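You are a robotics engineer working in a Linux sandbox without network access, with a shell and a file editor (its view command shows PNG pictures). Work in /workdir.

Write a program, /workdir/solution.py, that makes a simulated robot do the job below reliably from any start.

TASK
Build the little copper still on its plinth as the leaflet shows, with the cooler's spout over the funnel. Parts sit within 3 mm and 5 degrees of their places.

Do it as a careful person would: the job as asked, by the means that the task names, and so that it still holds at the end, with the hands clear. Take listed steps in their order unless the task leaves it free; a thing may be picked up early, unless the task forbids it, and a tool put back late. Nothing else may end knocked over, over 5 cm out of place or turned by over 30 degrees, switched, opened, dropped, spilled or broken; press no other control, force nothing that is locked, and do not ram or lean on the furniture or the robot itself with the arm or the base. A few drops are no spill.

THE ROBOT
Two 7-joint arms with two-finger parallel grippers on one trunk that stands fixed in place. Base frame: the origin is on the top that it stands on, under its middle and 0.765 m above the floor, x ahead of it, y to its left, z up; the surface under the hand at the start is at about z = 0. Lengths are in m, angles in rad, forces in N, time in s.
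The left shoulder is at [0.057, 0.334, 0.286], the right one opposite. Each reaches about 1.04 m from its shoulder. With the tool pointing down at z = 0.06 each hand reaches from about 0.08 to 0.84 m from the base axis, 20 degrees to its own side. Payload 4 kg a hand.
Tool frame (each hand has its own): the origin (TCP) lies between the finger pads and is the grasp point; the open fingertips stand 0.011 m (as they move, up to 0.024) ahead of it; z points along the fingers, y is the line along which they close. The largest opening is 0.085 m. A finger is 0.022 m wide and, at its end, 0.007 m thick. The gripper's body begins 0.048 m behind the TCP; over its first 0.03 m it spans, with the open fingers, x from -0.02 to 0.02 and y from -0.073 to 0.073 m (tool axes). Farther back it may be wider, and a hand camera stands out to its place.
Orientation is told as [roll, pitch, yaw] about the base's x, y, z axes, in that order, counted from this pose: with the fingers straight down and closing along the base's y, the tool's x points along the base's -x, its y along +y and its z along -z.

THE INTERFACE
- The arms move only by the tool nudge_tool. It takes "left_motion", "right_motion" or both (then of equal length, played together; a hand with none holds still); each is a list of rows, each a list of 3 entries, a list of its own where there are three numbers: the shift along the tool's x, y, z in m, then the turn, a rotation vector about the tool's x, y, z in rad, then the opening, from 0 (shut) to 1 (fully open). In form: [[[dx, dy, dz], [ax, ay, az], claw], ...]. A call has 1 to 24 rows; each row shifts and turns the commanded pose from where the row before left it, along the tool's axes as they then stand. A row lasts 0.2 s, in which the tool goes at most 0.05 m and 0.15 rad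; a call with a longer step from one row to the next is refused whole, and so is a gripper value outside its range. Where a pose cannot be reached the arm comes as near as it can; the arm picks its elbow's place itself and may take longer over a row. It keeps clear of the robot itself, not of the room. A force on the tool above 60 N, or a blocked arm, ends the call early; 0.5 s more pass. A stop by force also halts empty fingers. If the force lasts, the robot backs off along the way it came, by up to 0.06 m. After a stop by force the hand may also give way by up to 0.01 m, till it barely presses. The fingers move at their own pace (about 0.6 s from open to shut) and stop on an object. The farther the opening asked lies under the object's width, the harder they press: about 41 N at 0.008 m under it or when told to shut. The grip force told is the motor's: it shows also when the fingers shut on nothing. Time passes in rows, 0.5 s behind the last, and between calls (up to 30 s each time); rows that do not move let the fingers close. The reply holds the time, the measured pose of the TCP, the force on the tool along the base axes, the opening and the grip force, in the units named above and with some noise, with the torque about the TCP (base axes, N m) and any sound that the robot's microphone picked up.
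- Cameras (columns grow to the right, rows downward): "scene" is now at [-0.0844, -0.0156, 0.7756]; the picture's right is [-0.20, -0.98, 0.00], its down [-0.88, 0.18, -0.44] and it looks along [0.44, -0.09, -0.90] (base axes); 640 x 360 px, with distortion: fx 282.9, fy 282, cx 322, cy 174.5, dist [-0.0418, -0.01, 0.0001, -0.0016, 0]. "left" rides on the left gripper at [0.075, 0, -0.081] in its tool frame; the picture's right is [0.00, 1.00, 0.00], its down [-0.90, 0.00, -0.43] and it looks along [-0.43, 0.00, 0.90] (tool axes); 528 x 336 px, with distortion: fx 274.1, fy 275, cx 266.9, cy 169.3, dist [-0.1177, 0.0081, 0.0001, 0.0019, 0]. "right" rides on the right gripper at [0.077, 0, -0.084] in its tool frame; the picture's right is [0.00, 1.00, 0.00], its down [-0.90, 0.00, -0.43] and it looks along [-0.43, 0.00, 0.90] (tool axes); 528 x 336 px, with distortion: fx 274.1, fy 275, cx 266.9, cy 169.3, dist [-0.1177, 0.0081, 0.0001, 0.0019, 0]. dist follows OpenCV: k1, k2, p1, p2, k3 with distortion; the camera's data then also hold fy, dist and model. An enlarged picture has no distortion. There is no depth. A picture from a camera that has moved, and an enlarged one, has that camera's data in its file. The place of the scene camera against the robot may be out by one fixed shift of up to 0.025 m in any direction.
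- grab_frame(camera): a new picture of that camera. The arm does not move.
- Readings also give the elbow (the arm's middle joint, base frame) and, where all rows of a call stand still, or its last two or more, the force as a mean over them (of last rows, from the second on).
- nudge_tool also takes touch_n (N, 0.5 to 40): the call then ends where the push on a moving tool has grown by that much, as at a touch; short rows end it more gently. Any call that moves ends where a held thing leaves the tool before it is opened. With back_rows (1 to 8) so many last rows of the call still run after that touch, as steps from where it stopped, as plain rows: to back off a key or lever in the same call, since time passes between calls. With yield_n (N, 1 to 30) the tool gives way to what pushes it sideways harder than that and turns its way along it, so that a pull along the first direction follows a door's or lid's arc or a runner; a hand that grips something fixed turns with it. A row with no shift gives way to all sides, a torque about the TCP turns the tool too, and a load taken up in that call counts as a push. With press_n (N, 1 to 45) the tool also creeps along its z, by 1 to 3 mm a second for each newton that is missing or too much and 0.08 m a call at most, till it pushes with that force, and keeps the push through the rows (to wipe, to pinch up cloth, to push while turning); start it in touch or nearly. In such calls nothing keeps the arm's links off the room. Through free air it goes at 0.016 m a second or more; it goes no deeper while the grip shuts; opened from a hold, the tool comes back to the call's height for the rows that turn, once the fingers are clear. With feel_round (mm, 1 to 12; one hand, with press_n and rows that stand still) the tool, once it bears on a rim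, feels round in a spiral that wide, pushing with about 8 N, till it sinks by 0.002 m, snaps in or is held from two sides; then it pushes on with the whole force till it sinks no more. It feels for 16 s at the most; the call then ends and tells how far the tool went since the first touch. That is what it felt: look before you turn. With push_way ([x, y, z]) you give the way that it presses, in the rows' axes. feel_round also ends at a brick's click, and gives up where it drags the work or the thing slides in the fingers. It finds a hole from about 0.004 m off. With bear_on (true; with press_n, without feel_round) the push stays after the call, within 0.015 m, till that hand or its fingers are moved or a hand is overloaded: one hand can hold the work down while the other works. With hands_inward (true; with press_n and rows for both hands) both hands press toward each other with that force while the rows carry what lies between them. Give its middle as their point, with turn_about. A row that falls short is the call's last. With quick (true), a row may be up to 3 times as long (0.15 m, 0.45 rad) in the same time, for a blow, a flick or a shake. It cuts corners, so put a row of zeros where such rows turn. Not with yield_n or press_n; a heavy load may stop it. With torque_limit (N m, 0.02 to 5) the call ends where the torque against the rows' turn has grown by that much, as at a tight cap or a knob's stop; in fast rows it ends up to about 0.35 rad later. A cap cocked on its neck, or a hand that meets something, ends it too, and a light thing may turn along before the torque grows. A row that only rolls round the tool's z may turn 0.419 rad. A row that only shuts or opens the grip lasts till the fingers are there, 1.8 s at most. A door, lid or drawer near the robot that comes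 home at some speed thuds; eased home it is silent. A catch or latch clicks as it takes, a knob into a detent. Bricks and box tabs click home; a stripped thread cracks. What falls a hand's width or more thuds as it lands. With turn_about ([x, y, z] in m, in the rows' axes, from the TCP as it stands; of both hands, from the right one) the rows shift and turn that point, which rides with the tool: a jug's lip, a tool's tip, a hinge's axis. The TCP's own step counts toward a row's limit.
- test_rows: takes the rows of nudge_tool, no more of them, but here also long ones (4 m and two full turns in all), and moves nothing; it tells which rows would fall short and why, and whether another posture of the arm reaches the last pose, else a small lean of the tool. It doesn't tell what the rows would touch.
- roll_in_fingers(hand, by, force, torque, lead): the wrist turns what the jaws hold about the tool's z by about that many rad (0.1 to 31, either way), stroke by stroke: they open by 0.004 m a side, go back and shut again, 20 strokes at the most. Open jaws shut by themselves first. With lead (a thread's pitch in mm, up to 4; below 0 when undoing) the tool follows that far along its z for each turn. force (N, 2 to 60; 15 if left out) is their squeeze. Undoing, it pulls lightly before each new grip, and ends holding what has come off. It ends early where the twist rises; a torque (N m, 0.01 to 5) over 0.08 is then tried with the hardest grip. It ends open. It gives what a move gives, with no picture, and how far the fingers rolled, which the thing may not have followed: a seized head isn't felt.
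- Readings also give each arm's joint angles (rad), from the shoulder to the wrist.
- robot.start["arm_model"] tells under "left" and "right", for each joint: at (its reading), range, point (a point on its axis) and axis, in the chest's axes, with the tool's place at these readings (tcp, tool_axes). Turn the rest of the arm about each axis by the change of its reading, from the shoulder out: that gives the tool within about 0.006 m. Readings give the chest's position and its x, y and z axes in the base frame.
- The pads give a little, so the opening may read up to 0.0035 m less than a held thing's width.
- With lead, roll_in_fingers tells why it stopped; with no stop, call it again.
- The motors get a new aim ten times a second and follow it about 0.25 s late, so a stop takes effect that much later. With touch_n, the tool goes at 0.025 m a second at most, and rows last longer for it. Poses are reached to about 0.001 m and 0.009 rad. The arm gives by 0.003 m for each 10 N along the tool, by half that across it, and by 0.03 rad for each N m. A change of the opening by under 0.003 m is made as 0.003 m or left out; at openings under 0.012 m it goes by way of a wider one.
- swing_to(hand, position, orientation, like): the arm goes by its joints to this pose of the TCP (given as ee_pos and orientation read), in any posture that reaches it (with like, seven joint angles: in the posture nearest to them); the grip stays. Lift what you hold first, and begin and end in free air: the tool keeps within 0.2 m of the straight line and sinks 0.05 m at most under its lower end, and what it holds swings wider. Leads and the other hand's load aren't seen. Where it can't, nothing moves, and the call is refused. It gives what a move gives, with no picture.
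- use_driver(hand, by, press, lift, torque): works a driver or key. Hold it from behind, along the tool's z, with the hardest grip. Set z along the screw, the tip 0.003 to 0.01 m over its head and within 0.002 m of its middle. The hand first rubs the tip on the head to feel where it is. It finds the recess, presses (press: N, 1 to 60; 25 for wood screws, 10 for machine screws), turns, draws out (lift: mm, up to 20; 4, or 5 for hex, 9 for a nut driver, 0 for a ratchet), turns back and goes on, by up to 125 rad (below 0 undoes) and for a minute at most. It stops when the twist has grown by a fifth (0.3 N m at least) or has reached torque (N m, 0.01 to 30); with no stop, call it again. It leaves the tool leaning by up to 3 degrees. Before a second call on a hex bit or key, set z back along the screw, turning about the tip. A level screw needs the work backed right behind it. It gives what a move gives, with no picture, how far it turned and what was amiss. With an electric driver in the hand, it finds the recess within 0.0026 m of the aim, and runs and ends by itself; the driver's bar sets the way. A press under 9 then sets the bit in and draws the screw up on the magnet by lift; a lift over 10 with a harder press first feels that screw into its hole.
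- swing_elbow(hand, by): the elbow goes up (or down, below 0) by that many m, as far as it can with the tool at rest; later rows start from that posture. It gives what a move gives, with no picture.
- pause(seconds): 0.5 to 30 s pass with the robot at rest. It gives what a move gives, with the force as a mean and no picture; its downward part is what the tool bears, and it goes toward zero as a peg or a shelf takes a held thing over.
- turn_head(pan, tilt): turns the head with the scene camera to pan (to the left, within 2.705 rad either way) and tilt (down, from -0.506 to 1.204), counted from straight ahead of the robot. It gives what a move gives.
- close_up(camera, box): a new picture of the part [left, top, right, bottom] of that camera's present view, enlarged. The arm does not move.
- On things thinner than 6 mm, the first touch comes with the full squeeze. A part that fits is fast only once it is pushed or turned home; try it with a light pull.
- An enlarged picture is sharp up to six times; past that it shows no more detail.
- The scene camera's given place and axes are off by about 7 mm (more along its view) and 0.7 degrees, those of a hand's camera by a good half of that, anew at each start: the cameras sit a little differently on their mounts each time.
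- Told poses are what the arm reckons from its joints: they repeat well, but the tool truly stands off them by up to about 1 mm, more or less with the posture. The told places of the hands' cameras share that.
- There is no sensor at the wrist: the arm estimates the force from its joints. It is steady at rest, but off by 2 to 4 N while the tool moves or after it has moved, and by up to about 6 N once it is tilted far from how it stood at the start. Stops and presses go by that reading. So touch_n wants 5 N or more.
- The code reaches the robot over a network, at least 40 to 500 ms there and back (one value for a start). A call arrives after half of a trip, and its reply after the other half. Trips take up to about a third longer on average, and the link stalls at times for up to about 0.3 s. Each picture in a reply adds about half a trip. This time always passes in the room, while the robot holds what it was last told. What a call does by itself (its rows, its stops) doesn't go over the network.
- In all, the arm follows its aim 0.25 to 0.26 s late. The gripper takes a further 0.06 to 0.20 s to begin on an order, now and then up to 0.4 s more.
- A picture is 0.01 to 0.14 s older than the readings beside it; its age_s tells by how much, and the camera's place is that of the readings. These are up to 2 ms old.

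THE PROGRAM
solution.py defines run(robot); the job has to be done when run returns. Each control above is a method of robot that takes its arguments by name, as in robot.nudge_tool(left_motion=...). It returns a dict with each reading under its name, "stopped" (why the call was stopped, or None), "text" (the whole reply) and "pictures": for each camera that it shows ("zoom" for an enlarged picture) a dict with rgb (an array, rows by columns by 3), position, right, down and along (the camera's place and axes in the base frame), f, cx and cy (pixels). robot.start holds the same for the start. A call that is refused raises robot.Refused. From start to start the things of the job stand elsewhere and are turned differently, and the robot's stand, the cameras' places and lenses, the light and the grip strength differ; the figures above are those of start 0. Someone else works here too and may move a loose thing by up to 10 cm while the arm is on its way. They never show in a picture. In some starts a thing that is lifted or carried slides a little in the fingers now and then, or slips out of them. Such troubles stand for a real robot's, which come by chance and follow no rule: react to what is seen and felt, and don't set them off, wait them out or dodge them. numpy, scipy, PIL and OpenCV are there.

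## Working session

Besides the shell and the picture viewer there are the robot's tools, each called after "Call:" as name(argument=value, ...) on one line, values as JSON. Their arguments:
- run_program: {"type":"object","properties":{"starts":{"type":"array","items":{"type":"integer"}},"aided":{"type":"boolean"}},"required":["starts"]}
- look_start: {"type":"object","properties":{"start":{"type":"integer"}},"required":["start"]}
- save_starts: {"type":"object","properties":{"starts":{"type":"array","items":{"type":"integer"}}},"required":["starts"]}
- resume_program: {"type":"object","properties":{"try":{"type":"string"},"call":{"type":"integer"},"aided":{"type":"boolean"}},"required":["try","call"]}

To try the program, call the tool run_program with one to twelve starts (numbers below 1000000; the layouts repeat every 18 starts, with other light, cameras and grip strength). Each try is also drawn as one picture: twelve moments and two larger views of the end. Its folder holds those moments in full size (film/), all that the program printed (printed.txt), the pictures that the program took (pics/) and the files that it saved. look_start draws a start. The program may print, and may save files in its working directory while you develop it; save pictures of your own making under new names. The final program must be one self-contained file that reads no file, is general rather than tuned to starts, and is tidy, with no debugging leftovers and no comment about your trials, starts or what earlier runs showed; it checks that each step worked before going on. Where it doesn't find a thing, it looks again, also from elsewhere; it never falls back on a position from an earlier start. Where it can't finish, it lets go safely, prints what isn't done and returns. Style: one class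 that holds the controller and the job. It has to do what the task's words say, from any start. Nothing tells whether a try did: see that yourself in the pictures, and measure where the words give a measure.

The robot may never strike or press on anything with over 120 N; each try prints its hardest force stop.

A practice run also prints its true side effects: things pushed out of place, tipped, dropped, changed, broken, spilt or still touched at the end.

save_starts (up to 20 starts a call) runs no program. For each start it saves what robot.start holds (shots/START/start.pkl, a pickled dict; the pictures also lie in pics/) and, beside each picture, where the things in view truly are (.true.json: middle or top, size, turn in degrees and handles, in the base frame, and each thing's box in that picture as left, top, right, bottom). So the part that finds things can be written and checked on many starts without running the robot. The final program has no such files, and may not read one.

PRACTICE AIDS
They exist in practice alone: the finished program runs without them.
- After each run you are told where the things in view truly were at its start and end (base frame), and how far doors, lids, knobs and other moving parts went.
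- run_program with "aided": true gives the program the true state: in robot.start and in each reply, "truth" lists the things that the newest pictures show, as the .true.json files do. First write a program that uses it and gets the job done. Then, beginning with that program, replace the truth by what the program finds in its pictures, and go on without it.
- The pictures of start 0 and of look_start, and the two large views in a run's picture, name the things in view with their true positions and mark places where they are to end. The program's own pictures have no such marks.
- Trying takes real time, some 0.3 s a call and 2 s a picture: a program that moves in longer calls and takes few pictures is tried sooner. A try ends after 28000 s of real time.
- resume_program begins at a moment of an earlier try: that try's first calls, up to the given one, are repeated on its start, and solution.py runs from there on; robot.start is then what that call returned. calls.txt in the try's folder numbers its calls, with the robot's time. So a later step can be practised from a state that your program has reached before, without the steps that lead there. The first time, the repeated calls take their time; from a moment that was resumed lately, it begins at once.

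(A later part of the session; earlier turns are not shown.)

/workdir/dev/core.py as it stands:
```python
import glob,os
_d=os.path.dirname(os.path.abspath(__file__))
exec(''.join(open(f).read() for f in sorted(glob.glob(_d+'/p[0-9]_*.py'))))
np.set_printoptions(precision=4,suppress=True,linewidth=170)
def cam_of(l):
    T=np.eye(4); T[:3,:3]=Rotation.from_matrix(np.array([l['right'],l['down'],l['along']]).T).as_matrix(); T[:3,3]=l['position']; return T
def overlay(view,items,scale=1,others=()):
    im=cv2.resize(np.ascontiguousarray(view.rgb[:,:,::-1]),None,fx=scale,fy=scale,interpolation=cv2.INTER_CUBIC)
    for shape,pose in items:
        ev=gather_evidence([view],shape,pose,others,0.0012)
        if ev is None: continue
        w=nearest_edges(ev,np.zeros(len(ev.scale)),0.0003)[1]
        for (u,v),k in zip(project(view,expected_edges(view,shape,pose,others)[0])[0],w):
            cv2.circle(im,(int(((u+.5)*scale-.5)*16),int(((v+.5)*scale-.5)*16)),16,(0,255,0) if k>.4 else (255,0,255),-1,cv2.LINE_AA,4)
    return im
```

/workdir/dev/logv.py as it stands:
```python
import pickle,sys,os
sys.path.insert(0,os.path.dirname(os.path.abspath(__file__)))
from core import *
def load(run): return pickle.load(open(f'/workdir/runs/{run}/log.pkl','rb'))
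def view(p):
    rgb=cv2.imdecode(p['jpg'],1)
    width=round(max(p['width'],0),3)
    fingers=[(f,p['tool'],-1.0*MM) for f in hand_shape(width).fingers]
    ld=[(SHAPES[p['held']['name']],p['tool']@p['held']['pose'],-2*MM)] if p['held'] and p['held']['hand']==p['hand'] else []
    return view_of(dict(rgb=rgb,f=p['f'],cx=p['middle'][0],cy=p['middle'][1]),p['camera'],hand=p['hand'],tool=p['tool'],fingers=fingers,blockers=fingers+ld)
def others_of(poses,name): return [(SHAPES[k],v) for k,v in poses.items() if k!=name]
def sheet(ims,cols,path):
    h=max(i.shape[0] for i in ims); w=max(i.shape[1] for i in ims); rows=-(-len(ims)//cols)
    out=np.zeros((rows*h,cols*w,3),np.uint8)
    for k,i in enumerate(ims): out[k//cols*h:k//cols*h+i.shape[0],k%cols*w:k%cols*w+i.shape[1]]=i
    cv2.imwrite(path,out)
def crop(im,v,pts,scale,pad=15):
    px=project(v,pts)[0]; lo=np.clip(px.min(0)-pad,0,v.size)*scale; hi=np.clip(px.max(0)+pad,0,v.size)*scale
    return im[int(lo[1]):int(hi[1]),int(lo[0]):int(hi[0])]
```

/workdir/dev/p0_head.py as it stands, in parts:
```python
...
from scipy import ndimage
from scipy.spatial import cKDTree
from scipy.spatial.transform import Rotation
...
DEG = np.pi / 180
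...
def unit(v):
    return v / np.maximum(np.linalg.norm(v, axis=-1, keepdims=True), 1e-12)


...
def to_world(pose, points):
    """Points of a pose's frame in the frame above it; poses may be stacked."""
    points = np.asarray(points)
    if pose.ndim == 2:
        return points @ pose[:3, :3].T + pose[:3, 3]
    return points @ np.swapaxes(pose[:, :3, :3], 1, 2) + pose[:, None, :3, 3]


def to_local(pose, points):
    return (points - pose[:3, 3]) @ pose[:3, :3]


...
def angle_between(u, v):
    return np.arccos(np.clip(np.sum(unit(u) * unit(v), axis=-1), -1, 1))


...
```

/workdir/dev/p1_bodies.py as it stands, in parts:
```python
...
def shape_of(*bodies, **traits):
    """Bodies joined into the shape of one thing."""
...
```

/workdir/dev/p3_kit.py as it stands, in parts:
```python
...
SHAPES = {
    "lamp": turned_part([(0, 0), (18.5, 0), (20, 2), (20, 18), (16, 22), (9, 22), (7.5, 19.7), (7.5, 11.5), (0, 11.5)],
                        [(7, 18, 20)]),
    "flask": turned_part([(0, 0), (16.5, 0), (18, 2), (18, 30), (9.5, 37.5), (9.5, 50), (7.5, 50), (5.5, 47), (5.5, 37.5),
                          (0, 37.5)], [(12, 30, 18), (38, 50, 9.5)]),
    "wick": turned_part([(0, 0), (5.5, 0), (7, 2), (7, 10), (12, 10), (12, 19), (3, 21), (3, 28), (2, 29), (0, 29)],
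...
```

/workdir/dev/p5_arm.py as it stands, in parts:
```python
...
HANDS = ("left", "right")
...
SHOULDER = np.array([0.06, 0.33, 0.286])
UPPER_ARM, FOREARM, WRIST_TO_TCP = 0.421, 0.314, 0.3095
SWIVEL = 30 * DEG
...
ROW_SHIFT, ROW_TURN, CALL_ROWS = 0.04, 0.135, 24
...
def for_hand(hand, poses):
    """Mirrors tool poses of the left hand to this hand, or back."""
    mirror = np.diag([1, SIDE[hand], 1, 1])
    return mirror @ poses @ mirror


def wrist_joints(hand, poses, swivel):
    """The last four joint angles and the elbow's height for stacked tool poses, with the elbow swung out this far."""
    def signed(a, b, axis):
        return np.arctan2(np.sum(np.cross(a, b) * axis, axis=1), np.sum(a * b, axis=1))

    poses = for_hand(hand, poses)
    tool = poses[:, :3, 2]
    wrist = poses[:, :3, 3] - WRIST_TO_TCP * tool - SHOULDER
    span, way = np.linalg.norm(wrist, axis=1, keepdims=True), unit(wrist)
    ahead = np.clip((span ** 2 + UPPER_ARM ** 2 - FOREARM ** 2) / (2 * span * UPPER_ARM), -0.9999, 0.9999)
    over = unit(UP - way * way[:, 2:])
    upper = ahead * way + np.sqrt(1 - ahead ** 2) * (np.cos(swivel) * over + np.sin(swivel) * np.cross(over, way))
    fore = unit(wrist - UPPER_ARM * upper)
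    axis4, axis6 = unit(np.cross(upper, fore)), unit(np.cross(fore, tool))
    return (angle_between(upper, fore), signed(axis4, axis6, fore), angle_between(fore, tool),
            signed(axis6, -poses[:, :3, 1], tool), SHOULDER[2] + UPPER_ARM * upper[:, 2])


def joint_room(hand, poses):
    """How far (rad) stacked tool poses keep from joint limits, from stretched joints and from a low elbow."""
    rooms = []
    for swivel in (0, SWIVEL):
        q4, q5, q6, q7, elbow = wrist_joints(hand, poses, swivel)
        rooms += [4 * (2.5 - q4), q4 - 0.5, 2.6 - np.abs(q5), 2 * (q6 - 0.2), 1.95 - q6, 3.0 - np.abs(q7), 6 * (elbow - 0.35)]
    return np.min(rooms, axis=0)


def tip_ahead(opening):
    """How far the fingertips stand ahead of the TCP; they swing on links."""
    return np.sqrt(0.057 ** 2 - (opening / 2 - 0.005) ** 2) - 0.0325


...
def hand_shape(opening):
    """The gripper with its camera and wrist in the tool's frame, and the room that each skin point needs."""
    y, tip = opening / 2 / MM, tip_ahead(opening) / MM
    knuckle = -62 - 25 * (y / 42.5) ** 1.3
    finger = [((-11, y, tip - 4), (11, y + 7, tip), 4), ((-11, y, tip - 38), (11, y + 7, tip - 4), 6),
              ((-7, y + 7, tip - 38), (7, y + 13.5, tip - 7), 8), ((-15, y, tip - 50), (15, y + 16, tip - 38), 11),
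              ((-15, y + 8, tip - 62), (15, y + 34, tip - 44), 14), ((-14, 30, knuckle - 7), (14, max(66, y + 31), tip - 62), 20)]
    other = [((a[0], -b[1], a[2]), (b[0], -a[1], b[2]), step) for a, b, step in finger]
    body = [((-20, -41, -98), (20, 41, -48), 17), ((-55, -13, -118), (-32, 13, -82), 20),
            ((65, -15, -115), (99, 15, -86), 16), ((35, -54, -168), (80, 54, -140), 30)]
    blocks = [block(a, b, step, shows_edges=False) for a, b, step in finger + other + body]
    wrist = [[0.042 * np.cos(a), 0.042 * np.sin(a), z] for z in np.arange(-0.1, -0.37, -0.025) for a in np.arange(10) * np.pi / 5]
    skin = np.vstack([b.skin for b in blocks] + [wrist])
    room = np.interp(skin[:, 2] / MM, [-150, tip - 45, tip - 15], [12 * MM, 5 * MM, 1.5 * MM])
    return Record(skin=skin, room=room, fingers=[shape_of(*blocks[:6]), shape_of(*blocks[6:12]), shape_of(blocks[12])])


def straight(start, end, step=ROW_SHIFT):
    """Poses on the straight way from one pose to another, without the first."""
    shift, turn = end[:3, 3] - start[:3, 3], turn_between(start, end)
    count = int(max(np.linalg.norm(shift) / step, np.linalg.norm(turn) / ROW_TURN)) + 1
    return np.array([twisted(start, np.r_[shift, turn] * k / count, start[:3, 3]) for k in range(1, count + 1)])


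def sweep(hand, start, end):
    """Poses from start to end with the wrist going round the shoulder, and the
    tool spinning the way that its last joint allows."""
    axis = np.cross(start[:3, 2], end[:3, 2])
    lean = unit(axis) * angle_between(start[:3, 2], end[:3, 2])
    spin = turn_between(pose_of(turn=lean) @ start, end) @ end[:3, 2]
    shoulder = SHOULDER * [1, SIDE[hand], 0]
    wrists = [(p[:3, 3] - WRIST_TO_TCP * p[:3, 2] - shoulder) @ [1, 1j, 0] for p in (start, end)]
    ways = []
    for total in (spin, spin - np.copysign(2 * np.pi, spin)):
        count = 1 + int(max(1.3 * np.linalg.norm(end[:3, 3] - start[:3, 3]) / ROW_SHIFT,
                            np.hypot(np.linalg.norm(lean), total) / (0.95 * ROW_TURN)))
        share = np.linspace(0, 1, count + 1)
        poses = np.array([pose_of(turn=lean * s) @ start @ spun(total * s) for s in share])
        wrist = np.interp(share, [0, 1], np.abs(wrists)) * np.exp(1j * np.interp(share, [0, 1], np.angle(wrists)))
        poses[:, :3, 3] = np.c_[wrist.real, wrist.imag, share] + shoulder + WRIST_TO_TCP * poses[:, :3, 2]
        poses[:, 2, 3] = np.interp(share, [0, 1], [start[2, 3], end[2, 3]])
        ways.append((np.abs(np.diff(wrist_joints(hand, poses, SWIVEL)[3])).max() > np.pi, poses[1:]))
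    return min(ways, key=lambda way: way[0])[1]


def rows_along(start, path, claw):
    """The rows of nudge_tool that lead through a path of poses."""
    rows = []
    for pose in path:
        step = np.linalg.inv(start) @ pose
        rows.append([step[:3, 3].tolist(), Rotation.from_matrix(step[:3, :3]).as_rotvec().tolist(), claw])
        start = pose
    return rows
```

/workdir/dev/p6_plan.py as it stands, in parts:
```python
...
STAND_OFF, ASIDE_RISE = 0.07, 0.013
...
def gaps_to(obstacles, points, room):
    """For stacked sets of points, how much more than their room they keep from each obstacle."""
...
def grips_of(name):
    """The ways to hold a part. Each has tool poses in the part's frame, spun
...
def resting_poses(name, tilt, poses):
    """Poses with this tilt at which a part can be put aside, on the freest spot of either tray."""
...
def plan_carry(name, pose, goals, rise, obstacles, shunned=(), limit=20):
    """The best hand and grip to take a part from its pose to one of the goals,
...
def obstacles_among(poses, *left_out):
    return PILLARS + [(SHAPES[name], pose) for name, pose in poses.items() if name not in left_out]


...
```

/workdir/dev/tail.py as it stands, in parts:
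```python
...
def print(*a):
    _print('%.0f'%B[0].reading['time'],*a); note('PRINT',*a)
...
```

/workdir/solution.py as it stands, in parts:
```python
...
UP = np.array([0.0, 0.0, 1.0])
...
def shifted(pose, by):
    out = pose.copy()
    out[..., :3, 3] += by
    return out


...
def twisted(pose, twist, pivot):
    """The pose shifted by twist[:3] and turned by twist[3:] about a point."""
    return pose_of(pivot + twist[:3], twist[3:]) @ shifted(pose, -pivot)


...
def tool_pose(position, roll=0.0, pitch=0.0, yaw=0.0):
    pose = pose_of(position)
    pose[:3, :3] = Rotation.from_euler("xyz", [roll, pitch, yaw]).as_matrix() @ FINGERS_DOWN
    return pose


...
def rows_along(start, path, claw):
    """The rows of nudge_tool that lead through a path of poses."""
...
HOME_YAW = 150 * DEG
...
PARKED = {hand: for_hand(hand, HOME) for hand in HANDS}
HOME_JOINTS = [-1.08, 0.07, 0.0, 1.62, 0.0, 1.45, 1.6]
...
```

```bash
cd /workdir && cat > dev/x2.py <<'E'
np.set_printoptions(precision=3, suppress=True, linewidth=200)
def run(robot):
    r=robot.start
    def tool(r,h='left'): return tool_pose(r[h+'_ee_pos'],*r[h+'_orientation'])
    T=tool(r)
    def ok(stops,claw=0.024/0.085):
        t=robot.test_rows(left_motion=rows_along(T,stops,claw))['text']
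        return 'ok' if t.startswith('every') else t[27:60].split('(')[0]+('B' if 'body' in t else '?')
    def lift(P): return [P]+[shifted(P,UP*0.01*k) for k in range(1,16)]
    def table():
        for d in ((0,0),(0.005,0),(0.01,0),(0.02,0),(0.04,0),(0,0.01),(0,0.02),(0,0.04),(0,-0.02),(-0.01,0),(-0.02,0)):
            print(d,ok(lift(shifted(T,[*d,0]))),end=' | ')
        print()
        for a in ((0.2,0,0),(-0.2,0,0),(0,0.2,0),(0,-0.2,0),(0,0,0.3),(0,0,-0.3)):
            print(a,ok(lift(twisted(T,np.r_[0,0,0,a],T[:3,3]))),end=' | ')
        print('claw',ok(lift(T),0.5),ok(lift(T),1.0))
    table()
    r=robot.swing_to(hand='right', position=PARKED['right'][:3, 3].tolist(), like=HOME_JOINTS, orientation=[0.0, 0.0, -HOME_YAW])
    print(r['right_joint angles'])
    table()
E
cat dev/p[0-9]_*.py dev/x2.py > solution.py
```

```text
(no output)
```

Call:
resume_program(try="014_start5", call=142, aided=true)

```text
start 5: the program ran to its end; ended at 389 s after 39 calls; force stops 0; side effects: alembic funnel is still touched; picture: runs/017_start5/film.png
truly, at the start (base frame, m): copper still plinth middle [0.277, 0.019, 0.015], turned -84.0 degrees; spirit lamp middle [0.212, 0.228, 0.019], turned -91.0 degrees; wick holder middle [0.18, 0.288, 0.023], turned -145.0 degrees; still stove middle [0.196, 0.376, 0.035], turned -108.0 degrees; still boiler middle [0.392, 0.399, 0.046], turned -63.0 degrees; still seal ring middle [0.278, 0.364, 0.013], turned 8.0 degrees; still column middle [0.466, 0.292, 0.029], turned 96.0 degrees; lavender basket middle [0.386, 0.266, 0.034], turned -157.0 degrees; still head middle [0.331, -0.204, 0.038], turned -91.0 degrees; lavender water flask middle [0.247, -0.192, 0.033], turned 54.0 degrees;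 tiny enamel funnel middle [0.137, -0.308, 0.011], turned 68.0 degrees; cooler pedestal middle [0.198, -0.425, 0.022], turned -164.0 degrees; little cooler tub middle [0.319, -0.39, 0.043], turned 149.0 degrees; cooling coil middle [0.146, -0.195, 0.042], turned 89.0 degrees; swan neck pipe middle [0.414, -0.279, 0.051], turned -91.0 degrees; still thermometer middle [0.326, 0.296, 0.02], turned -85.0 degrees
truly, at the end (base frame, m): copper still plinth middle [0.277, 0.019, 0.015], turned -84.0 degrees; spirit lamp middle [0.293, 0.085, 0.033], turned -99.0 degrees; wick holder middle [0.293, 0.085, 0.049], turned -153.0 degrees; still stove middle [0.196, 0.376, 0.035], turned -108.0 degrees; still boiler middle [0.392, 0.399, 0.046], turned -63.0 degrees; still column middle [0.466, 0.292, 0.029], turned 96.0 degrees; still head middle [0.331, -0.204, 0.038], turned -91.0 degrees; lavender water flask middle [0.248, -0.059, 0.047], turned 59.0 degrees; tiny enamel funnel middle [0.137, -0.31, 0.011], turned 69.0 degrees; cooler pedestal middle [0.198, -0.425, 0.022], turned -164.0 degrees; little cooler tub middle [0.319, -0.39, 0.043], turned 149.0 degrees; cooling coil middle [0.146, -0.195, 0.042], turned 89.0 degrees; swan neck pipe middle [0.414, -0.279, 0.051], turned -91.0 degrees; right little copper still parts board middle [0.299, -0.277, 0.035], turned -91.0 degrees
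(0, 0)  row 3, 4, 5, 6, 7, 8, 9, 10, 11,B | (0.005, 0) ok | (0.01, 0) ok | (0.02, 0) ok | (0.04, 0) ok | (0, 0.01) ok | (0, 0.02) ok | (0, 0.04) ok | (0, -0.02) ok | (-0.01, 0)  row 1, 2, 3, 4, 5, 6, 7, 8, 9, 1B | (-0.02, 0)  row 1, 2, 3, 4, 5, 6, 7, 8, 9, 1B | 
(0.2, 0, 0)  row 3, 4, 5, 6, 7, 8, 9, 10, 11,B | (-0.2, 0, 0)  row 2, 3, 4, 5, 6, 7, 8, 9, 10, B | (0, 0.2, 0)  row 2, 3, 4, 5, 6, 7, 8, 9, 10, B | (0, -0.2, 0)  row 2, 3, 4, 5, 6, 7, 8, 9, 10, B | (0, 0, 0.3) ok | (0, 0, -0.3)  row 2, 3, 4, 5, 6, 7, 8, 9, 10, B | claw  row 3, 4, 5, 6, 7, 8, 9, 10, 11,B  row 3, 4, 5, 6, 7, 8, 9, 10, 11,B
[-1.166, 0.066, -0.086, 1.62, 0.005, 1.452, 1.604]
(0, 0)  row 3, 4, 5, 6, 7, 8, 9, 10, 11,B | (0.005, 0) ok | (0.01, 0) ok | (0.02, 0) ok | (0.04, 0) ok | (0, 0.01) ok | (0, 0.02) ok | (0, 0.04) ok | (0, -0.02) ok | (-0.01, 0)  row 1, 2, 3, 4, 5, 6, 7, 8, 9, 1B | (-0.02, 0)  row 1, 2, 3, 4, 5, 6, 7, 8, 9, 1B | 
(0.2, 0, 0)  row 3, 4, 5, 6, 7, 8, 9, 10, 11,B | (-0.2, 0, 0)  row 2, 3, 4, 5, 6, 7, 8, 9, 10, B | (0, 0.2, 0)  row 2, 3, 4, 5, 6, 7, 8, 9, 10, B | (0, -0.2, 0)  row 2, 3, 4, 5, 6, 7, 8, 9, 10, B | (0, 0, 0.3) ok | (0, 0, -0.3)  row 2, 3, 4, 5, 6, 7, 8, 9, 10, B | claw  row 3, 4, 5, 6, 7, 8, 9, 10, 11,B  row 3, 4, 5, 6, 7, 8, 9, 10, 11,B
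```

```bash
cd /workdir
export OMP_NUM_THREADS=1 OPENBLAS_NUM_THREADS=1; grep -E "PLAN|PRINT" runs/014_start12/log.txt | cut -c1-150 | head -12; cat > /tmp/w.py <<'E'
import sys; sys.path.insert(0,'/workdir/dev')
from logv import *
import time
L=load('014_start12'); 
for k in (60,80):
    p=L['pics'][k]
    while p['held']: k+=1; p=L['pics'][k]
    poses=p['poses']; P=poses['wick']; print(k,P[:3,3],angle_between(P[:3,2],UP)/DEG,to_world(P,SHAPES['wick'].skin)[:,2].min())
    for tilt in (0,90,110,134):
        rests=resting_poses('wick',tilt,poses); t=time.time()
        pl=plan_carry('wick',P,rests,ASIDE_RISE,obstacles_among(poses,'wick'))
        print(tilt,len(rests),pl and pl.cost,time.time()-t)
G=grips_of('wick')
for g in G:
    z=g.poses[0][:3,2]; x=g.poses[0][:3,0]
    print('%.0f/%.2f'%(np.arctan2(-z[0],-z[2])/DEG,g.cost[0]),end=' ')
E
python /tmp/w.py
```

```text
 115.4 c50 PLAN lamp right cost 1.7 w 40 open 56 lean 0>0 goal [286.17  81.18  21.95] real 447
 188.8 c76 PLAN flask left cost 0.4 w 36 open 52 lean 0>0 goal [236.54 -62.44  21.97] real 514
 236.4 c103 PLAN stove left cost 1.1 w 58 open 74 lean 31>30 goal [371.59 311.95   7.97] real 636
 298.5 c124 PLAN wick right cost 4.1 w 24 open 40 lean 16>15 goal [ 363.42 -210.42   30.02] real 764
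 355.4 c137 PRINT the right hand finds no free way
 457.2 c185 PLAN wick right cost 3.5 w 24 open 40 lean 17>14 goal [ 363.55 -210.54   30.35] real 975
 520.5 c206 PLAN wick right cost 1.7 w 24 open 40 lean 14>14 goal [ 363.53 -210.52   30.29] real 1066
 575.4 c226 PLAN wick right cost 1.7 w 24 open 40 lean 14>14 goal [ 363.51 -210.51   30.25] real 1147
 631.1 c246 PLAN wick right cost 1.7 w 24 open 40 lean 14>14 goal [ 363.48 -210.47   30.17] real 1232
 686.4 c266 PLAN wick right cost 1.7 w 24 open 40 lean 14>14 goal [ 363.49 -210.48   30.2 ] real 1314
 741.1 c286 PLAN wick left cost 1.7 w 24 open 40 lean 14>14 goal [ 363.51 -210.5    30.25] real 1396
 808.5 c308 PLAN wick left cost 1.7 w 24 open 40 lean 14>14 goal [ 363.54 -210.53   30.31] real 1489
60 [ 0.3641 -0.2101  0.031 ] 136.0798119990101 0.008953847116725127
0 2 None 1.1354303359985352
90 16 None 11.871791124343872
110 16 8.02753259969284 18.154862880706787
134 16 1.6992112573035234 11.676073551177979
80 [ 0.3632 -0.2108  0.0306] 136.14839413693187 0.008591494623068092
0 2 None 0.8740921020507812
90 16 None 11.474661111831665
110 16 7.996076778096244 18.599560499191284
134 16 1.7609805363728492 13.139182090759277
-165/1.58 -15/1.58 -0/1.65 15/1.58 165/1.58 180/1.65 -165/1.82 -15/1.82 15/1.82 165/1.82 -165/0.74 -150/0.63 -30/0.63 -15/0.74 -0/0.77 15/0.74 30/0.63 150/0.63 165/0.74 180/0.77 -165/0.98 -150/0.87 -30/0.87 -15/0.98 15/0.98 30/0.87 150/0.87 165/0.98 -165/0.40 -150/0.40 -135/0.40 -120/0.40 -105/0.40 -90/0.40 -75/0.40 -60/0.40 -45/0.40 -30/0.40 -15/0.40 -0/0.40 15/0.40 30/0.40 45/0.40 60/0.40 75/0.40 90/0.40 105/0.40 120/0.40 135/0.40 150/0.40 165/0.40 180/0.40 -165/0.64 -150/0.64 -135/0.64 -120/0.64 -105/0.66 -75/0.66 -60/0.64 -45/0.64 -30/0.64 -15/0.64 15/0.64 30/0.64 45/0.64 60/0.64 75/0.66 105/0.66 120/0.64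 135/0.64 150/0.64 165/0.64 -165/0.28 -150/0.28 -135/0.28 -120/0.28 -105/0.28 -90/0.28 -75/0.28 -60/0.28 -45/0.28 -30/0.28 -15/0.28 -0/0.28 15/0.28 30/0.28 45/0.28 60/0.28 75/0.28 90/0.28 105/0.28 120/0.28 135/0.28 150/0.28 165/0.28 180/0.28 -165/0.52 -150/0.52 -135/0.52 -120/0.52 -105/0.54 -75/0.54 -60/0.52 -45/0.52 -30/0.52 -15/0.52 15/0.52 30/0.52 45/0.52 60/0.52 75/0.54 105/0.54 120/0.52 135/0.52 150/0.52 165/0.52 -165/0.28 -150/0.28 -135/0.28 -120/0.28 -105/0.28 -90/0.28 -75/0.28 -60/0.28 -45/0.28 -30/0.28 -15/0.28 -0/0.28 15/0.28 30/0.28 45/0.28 60/0.28 75/0.28 90/0.28 105/0.28 120/0.28 135/0.28 150/0.28 165/0.28 180/0.28 -165/0.52 -150/0.52 -135/0.52 -120/0.52 -105/0.54 -75/0.54 -60/0.52 -45/0.52 -30/0.52 -15/0.52 15/0.52 30/0.52 45/0.52 60/0.52 75/0.54 105/0.54 120/0.52 135/0.52 150/0.52 165/0.52 
```

```bash
cd /workdir && export OMP_NUM_THREADS=1 OPENBLAS_NUM_THREADS=1; cat > /tmp/w.py <<'E'
import sys; sys.path.insert(0,'/workdir/dev')
from logv import *
import time
np.set_printoptions(precision=1)
L=load('014_start12'); 
k=80;p=L['pics'][k]
while p['held']: k+=1; p=L['pics'][k]
poses=p['poses']; P=poses['wick']
obs=obstacles_among(poses,'wick')
rests=resting_poses('wick',90,poses)
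print([r[:3,3]*1000 for r in rests[::8]],poses['cooler tray'][:3,3]*1000)
for g in grips_of('wick'):
    z=g.poses[0][:3,2]; lean=np.arctan2(-z[0],-z[2])/DEG
    if abs(lean-120)>1 and abs(lean-105)>1: continue
    h=hand_shape(g.width)
    out=[]
    for Q in (P,rests[8]):
        pts=to_world(Q@g.poses,h.skin)
        gp=gaps_to(obs,pts,h.room).min(axis=0); i=gp.argmax()
        out.append((round(gp[i]*1000,1),round(angle_between((Q@g.poses)[i,:3,2],-UP)/DEG), round(pts[i][:,2].min()*1000,1)))
    print(round(lean),to_local(g.poses[0],np.array([0,0,0.0145]))*1000,out)
print(tip_ahead(0.024))
E
python /tmp/w.py
```

```text
[array([335.6, 242.4,  20. ]), array([ 356.1, -217.6,   20. ])] [ 299.5 -276.3   -0. ]
105 [ 0.   0.  19.6] [(np.float64(-7.9), 49, np.float64(1.5)), (np.float64(3.3), 15, np.float64(12.8))]
120 [-0.   0.  19.6] [(np.float64(-3.9), 29, np.float64(6.0)), (np.float64(-3.5), 33, np.float64(6.0))]
105 [ 6.   0.  19.6] [(np.float64(-8.1), 40, np.float64(7.3)), (np.float64(1.8), 15, np.float64(11.3))]
120 [ 6.   0.  19.6] [(np.float64(-1.8), 29, np.float64(7.9)), (np.float64(-6.3), 33, np.float64(3.1))]
105 [ 0.   0.  16.6] [(np.float64(-9.0), 33, np.float64(4.8)), (np.float64(0.4), 15, np.float64(9.9))]
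120 [ 0.   0.  16.6] [(np.float64(-6.1), 29, np.float64(3.3)), (np.float64(-4.0), 30, np.float64(8.0))]
105 [ 6.   0.  16.6] [(np.float64(-8.8), 31, np.float64(11.1)), (np.float64(-1.1), 15, np.float64(8.4))]
120 [ 6.   0.  16.6] [(np.float64(-4.2), 29, np.float64(5.3)), (np.float64(-8.2), 30, np.float64(5.0))]
105 [ 0.   0.  13.1] [(np.float64(-7.6), 33, np.float64(1.9)), (np.float64(-3.0), 15, np.float64(6.5))]
120 [ 0.   0.  13.1] [(np.float64(-8.0), 20, np.float64(3.1)), (np.float64(-4.5), 30, np.float64(5.0))]
105 [ 6.   0.  13.1] [(np.float64(-9.1), 31, np.float64(8.1)), (np.float64(-4.5), 15, np.float64(5.0))]
120 [ 6.   0.  13.1] [(np.float64(-7.2), 29, np.float64(2.2)), (np.float64(-7.4), 30, np.float64(2.0))]
0.0240685424949238
```

```bash
cd /workdir && ls shots | tr '\n' ' '; python - <<'E'
import pickle,numpy as np,cv2
ims=[]
for s in range(18):
    d=pickle.load(open(f'shots/{s}/start.pkl','rb'))
    p=d['pictures']['scene']
    R=np.array([p['right'],p['down'],p['along']]); 
    # ortho: x from 1.0 (top) to -0.1, y from .85 (left) to -.85
    xs=np.linspace(1.0,-0.1,220); ys=np.linspace(0.85,-0.85,340)
    P=np.stack([*np.meshgrid(xs,ys,indexing='ij'),np.zeros((220,340))],-1)
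    K=np.array([[p['f'],0,p['cx']],[0,p.get('fy',p['f']),p['cy']],[0,0,1]])
    px=cv2.projectPoints(((P.reshape(-1,3)-p['position'])@R.T),np.zeros(3),np.zeros(3),K,np.array(p['dist']))[0].reshape(220,340,2).astype(np.float32)
    im=cv2.remap(np.ascontiguousarray(p['rgb'][:,:,::-1]),px,None,cv2.INTER_LINEAR)
    for x,y in ((0.55,0.36),(0.55,-0.36),(0.3,0.52),(0.3,-0.52)):
        cv2.circle(im,(int((0.85-y)/0.005),int((1-x)/0.005)),4,(0,255,0),1)
    cv2.putText(im,str(s),(3,14),0,0.5,(0,255,255),1)
    ims.append(im)
ims+= [0*ims[0]]*2
cv2.imwrite('/tmp/tables.png',np.vstack([np.hstack(ims[i*4:i*4+4]) for i in range(5)]))
E
```

```text
0 1 10 11 12 13 14 15 16 17 2 3 4 5 6 7 8 9 
```

View /tmp/tables.png

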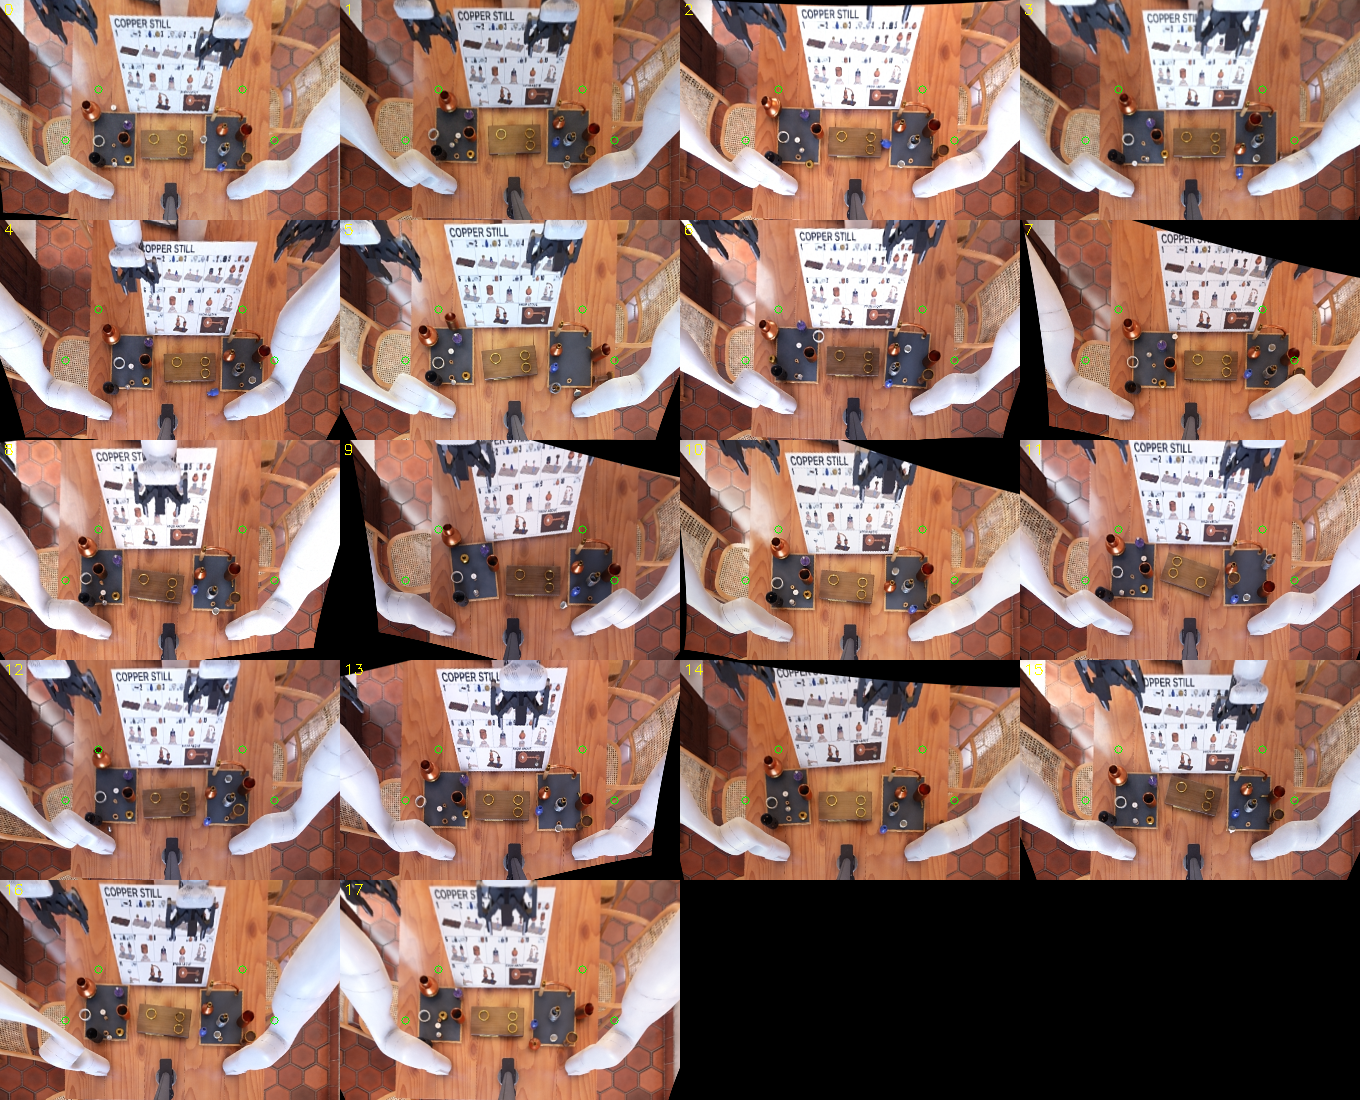

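```bash
cd /workdir && mkdir -p dev/old && cp dev/p[0-9]_*.py dev/old/ && python - <<'E'
import re
s=open('dev/p5_arm.py').read()
a=s.index('def wrist_joints'); b=s.index('def joint_room')
s=s[:a]+'''def forearms(wrists, swivel):
    """For stacked places of the left wrist, with the elbow swung out this far: the
    forearm's axes (y through the elbow's hinge, z along), the elbow's angle and its height."""
    span, way = np.linalg.norm(wrists - SHOULDER, axis=1, keepdims=True), unit(wrists - SHOULDER)
    ahead = np.clip((span ** 2 + UPPER_ARM ** 2 - FOREARM ** 2) / (2 * span * UPPER_ARM), -0.9999, 0.9999)
    over = unit(UP - way * way[:, 2:])
    upper = ahead * way + np.sqrt(1 - ahead ** 2) * (np.cos(swivel) * over + np.sin(swivel) * np.cross(over, way))
    along = unit(span * way - UPPER_ARM * upper)
    hinge = unit(np.cross(upper, along))
    return np.stack([np.cross(hinge, along), hinge, along], -1), angle_between(upper, along), SHOULDER[2] + UPPER_ARM * upper[:, 2]


def wrist_joints(hand, poses, swivel):
    """The last four joint angles and the elbow's height for stacked tool poses."""
    poses = for_hand(hand, poses)
    axes, q4, elbow = forearms(poses[:, :3, 3] - WRIST_TO_TCP * poses[:, :3, 2], swivel)
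    turn = np.moveaxis(np.swapaxes(axes, 1, 2) @ poses[:, :3, :3], 0, -1)
    return q4, np.arctan2(turn[1, 2], turn[0, 2]), np.arccos(np.clip(turn[2, 2], -1, 1)), np.arctan2(-turn[2, 1], turn[2, 0]), elbow


'''+s[b:]
a=s.index('def sweep'); b=s.index('def rows_along')
s=s[:a]+'''def sweep(hand, start, end):
    """Poses from start to end, a row apart, with the wrist going round the
    shoulder, its joints turning evenly and the tool's height changing evenly."""
    def between(pair):
        return np.linspace(*pair, 241)

    ends = for_hand(hand, np.array([start, end]))
    joints = between(np.transpose(wrist_joints("left", ends, SWIVEL / 2)[1:4]))
    turns = Rotation.from_euler("ZYZ", joints + [0, 0, np.pi]).as_matrix()
    wrists = ends[:, :3, 3] - WRIST_TO_TCP * ends[:, :3, 2]
    flat = (wrists - SHOULDER) @ [1, 1j, 0]
    flat = between(np.abs(flat)) * np.exp(1j * between(np.angle(flat)))
    wrists, poses = np.c_[SHOULDER[0] + flat.real, SHOULDER[1] + flat.imag, between(wrists[:, 2])], between(ends)
    for _ in range(6):
        poses[:, :3, :3] = forearms(wrists, SWIVEL / 2)[0] @ turns
        poses[:, :3, 3] = wrists + WRIST_TO_TCP * poses[:, :3, 2]
        wrists[:, 2] += 0.5 * (between(ends[:, 2, 3]) - poses[:, 2, 3])
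    steps = np.diff(poses, axis=0)
    rows = np.cumsum(np.maximum(np.linalg.norm(steps[:, :3, 3], axis=1) / ROW_SHIFT,
                                np.linalg.norm(steps[:, :3, :3], axis=(1, 2)) / (2 ** 0.5 * ROW_TURN)))
    marks = np.linspace(0, rows[-1], 2 + int(1.15 * rows[-1]))[1:-1]
    return [*for_hand(hand, poses[np.searchsorted(rows, marks)]), end]


'''+s[b:]
s=s.replace('''    return Record(skin=skin, room=room, fingers=[shape_of(*blocks[:6]), shape_of(*blocks[6:12]), shape_of(blocks[12])])''','''    return Record(skin=skin, room=room, hull=ConvexHull(skin).vertices,
                  fingers=[shape_of(*blocks[:6]), shape_of(*blocks[6:12]), shape_of(blocks[12])])''')
open('dev/p5_arm.py','w').write(s)
s=open('dev/p0_head.py').read()
s=s.replace("import cKDTree","import ConvexHull, cKDTree")
open('dev/p0_head.py','w').write(s)
E
export OMP_NUM_THREADS=1 OPENBLAS_NUM_THREADS=1; cat > /tmp/t.py <<'E'
import sys; sys.path.insert(0,'/workdir/dev')
from core import *
import glob,time
old={}; exec(''.join(open(f).read() for f in sorted(glob.glob('/workdir/dev/old/p[0-5]_*.py'))),old)
rng=np.random.default_rng(0)
def rnd(n): return np.array([tool_pose([rng.uniform(.15,.55),rng.uniform(-.4,.4),0.15],*rng.normal(size=2)*[.3,.7],rng.uniform(-3.1,3.1)) for _ in range(n)])
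P=rnd(2000)
for h in HANDS:
    print(np.abs(np.array(wrist_joints(h,P,.3))-np.array(old['wrist_joints'](h,P,.3))).max())
h='right'; Q=P[joint_room(h,P)>0.08]; print(len(Q))
bad=[0,0]; dips=[]; rows=[];t=time.time()
for a,b in zip(Q[::2],Q[1::2]):
    w=np.array(sweep(h,a,b)); o=old['sweep'](h,a,b)
    bad[0]+=joint_room(h,w).min()<0; bad[1]+=joint_room(h,o).min()<0
    dips.append(w[:,2,3].min()-0.15); rows.append((len(w),len(o),sum(len(straight(x,y)) for x,y in zip([a,*w],w))))
print(bad,len(dips),np.percentile(dips,[0,1,10,50]),np.mean(rows,0),time.time()-t,len(hand_shape(0.04).hull),len(hand_shape(0.04).skin))
print(len(sweep(h,a,a)))
E
python /tmp/t.py
```

```text
1.4210854715202004e-14
9.679756995950584e-15
1068
[np.int64(15), np.int64(31)] 534 [-0.0251 -0.01   -0.0039 -0.0006] [20.3184 18.8296 20.3371] 3.6831023693084717 42 824
1
```

```bash
cd /workdir && export OMP_NUM_THREADS=1 OPENBLAS_NUM_THREADS=1; cat > /tmp/t.py <<'E'
import sys; sys.path.insert(0,'/workdir/dev')
from core import *
np.set_printoptions(precision=2)
rng=np.random.default_rng(0)
def rnd(n): return np.array([tool_pose([rng.uniform(.15,.55),rng.uniform(-.4,.4),0.15],*rng.normal(size=2)*[.3,.7],rng.uniform(-3.1,3.1)) for _ in range(n)])
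P=rnd(2000)
h='right'; Q=P[joint_room(h,P)>0.08]
for a,b in zip(Q[::2],Q[1::2]):
    w=np.array(sweep(h,a,b)); r=joint_room(h,w)
    if r.min()<0:
        k=r.argmin(); print('%.2f'%r.min(),np.ravel(wrist_joints(h,w[k:k+1],0)),np.ravel(wrist_joints(h,w[k:k+1],SWIVEL)),np.ravel(wrist_joints(h,a[None],0))[:4],np.ravel(wrist_joints(h,b[None],0))[:4])
E
python /tmp/t.py
```

```text
-0.13 [ 2.06 -0.37  0.86 -2.46  0.68] [ 2.06  0.25  0.83 -3.13  0.64] [ 2.27 -0.03  0.88 -2.77] [ 1.86 -0.66  0.83 -2.19]
-0.11 [ 2.25  0.1   0.43 -3.11  0.7 ] [2.25 0.92 0.71 2.32 0.66] [ 2.27  0.13  0.41 -2.69] [ 2.02 -0.18  0.64 -0.4 ]
-0.13 [ 1.74 -0.33  0.69 -2.45  0.65] [1.74 0.48 0.72 3.13 0.61] [ 1.92 -0.16  0.61 -2.63] [ 1.35 -0.67  0.81 -2.09]
-0.10 [ 1.24 -0.89  0.53 -2.45  0.55] [1.24 0.18 0.4  3.1  0.52] [ 1.21 -1.03  0.42 -2.62] [ 1.64  0.23  1.58 -0.33]
-0.11 [2.36 0.11 0.9  3.11 0.7 ] [2.36 0.49 1.06 2.51 0.67] [2.01 0.2  1.02 1.47] [ 2.41  0.1   0.88 -2.89]
-0.13 [ 1.74  0.07  0.9  -2.62  0.65] [ 1.74  0.63  1.06 -3.13  0.62] [ 1.91 -0.27  0.89 -2.82] [ 1.33  1.06  1.03 -2.19]
-0.12 [ 2.37 -0.8   0.87 -2.48  0.69] [ 2.37 -0.25  0.59  3.12  0.65] [1.27 0.11 1.74 0.84] [ 2.43 -0.85  0.81 -2.69]
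-0.11 [1.94 0.06 1.2  3.11 0.66] [1.94 0.42 1.31 2.61 0.62] [1.5  0.52 1.   2.24] [ 2.13 -0.08  1.27 -2.88]
-0.12 [ 2.06 -0.52  0.56  3.12  0.68] [2.06 0.48 0.55 2.15 0.64] [ 2.06 -0.42  0.45 -2.74] [ 2.1  -0.76  0.77  2.4 ]
-0.08 [ 1.33 -0.11  0.6  -3.08  0.59] [1.33 0.73 0.71 2.63 0.56] [ 1.37 -0.19  0.58 -2.92] [0.71 0.76 0.91 1.29]
-0.13 [ 2.   -0.23  1.06 -2.57  0.67] [ 2.    0.24  1.07 -3.13  0.64] [ 2.01 -0.23  1.07 -2.83] [ 1.95 -0.22  1.03  0.74]
-0.14 [1.79 0.   0.8  3.14 0.66] [1.79 0.63 0.95 2.56 0.63] [ 1.92  0.34  0.56 -2.8 ] [ 1.63 -0.66  1.26  2.41]
-0.13 [2.07 0.15 0.51 3.13 0.68] [2.07 0.9  0.77 2.4  0.65] [ 2.14  0.14  0.39 -2.69] [ 1.57 -0.41  1.67 -0.54]
-0.10 [ 1.9  -0.05  0.52  3.1   0.67] [1.9  0.82 0.71 2.32 0.63] [2.03 0.03 0.86 0.84] [ 1.87 -0.1   0.44 -2.62]
-0.13 [ 2.21 -0.59  0.36 -3.13  0.69] [2.21 0.84 0.44 1.73 0.65] [ 2.27 -0.84  0.29 -2.31] [ 1.8  -0.05  1.14 -2.36]
```

```bash
cd /workdir && python - <<'E'
s=open('dev/p5_arm.py').read()
a=s.index('def joint_room'); b=s.index('def tip_ahead')
s=s[:a]+'''def joint_room(hand, poses):
    """How far (rad) stacked tool poses keep from joint limits, from stretched joints and from a low elbow."""
    q4, q5, q6, q7, elbow = np.stack([wrist_joints(hand, poses, swivel) for swivel in (0, SWIVEL)], axis=1)
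    q7 = np.unwrap(q7, axis=0)
    return np.min([4 * (2.5 - q4), q4 - 0.5, 2.6 - np.abs(q5), 2 * (q6 - 0.2), 1.95 - q6, 3.0 - np.abs(q7), 6 * (elbow - 0.35)], axis=(0, 1))


'''+s[b:]
open('dev/p5_arm.py','w').write(s)
E
export OMP_NUM_THREADS=1 OPENBLAS_NUM_THREADS=1; python /tmp/t.py
```

```text
(no output)
```

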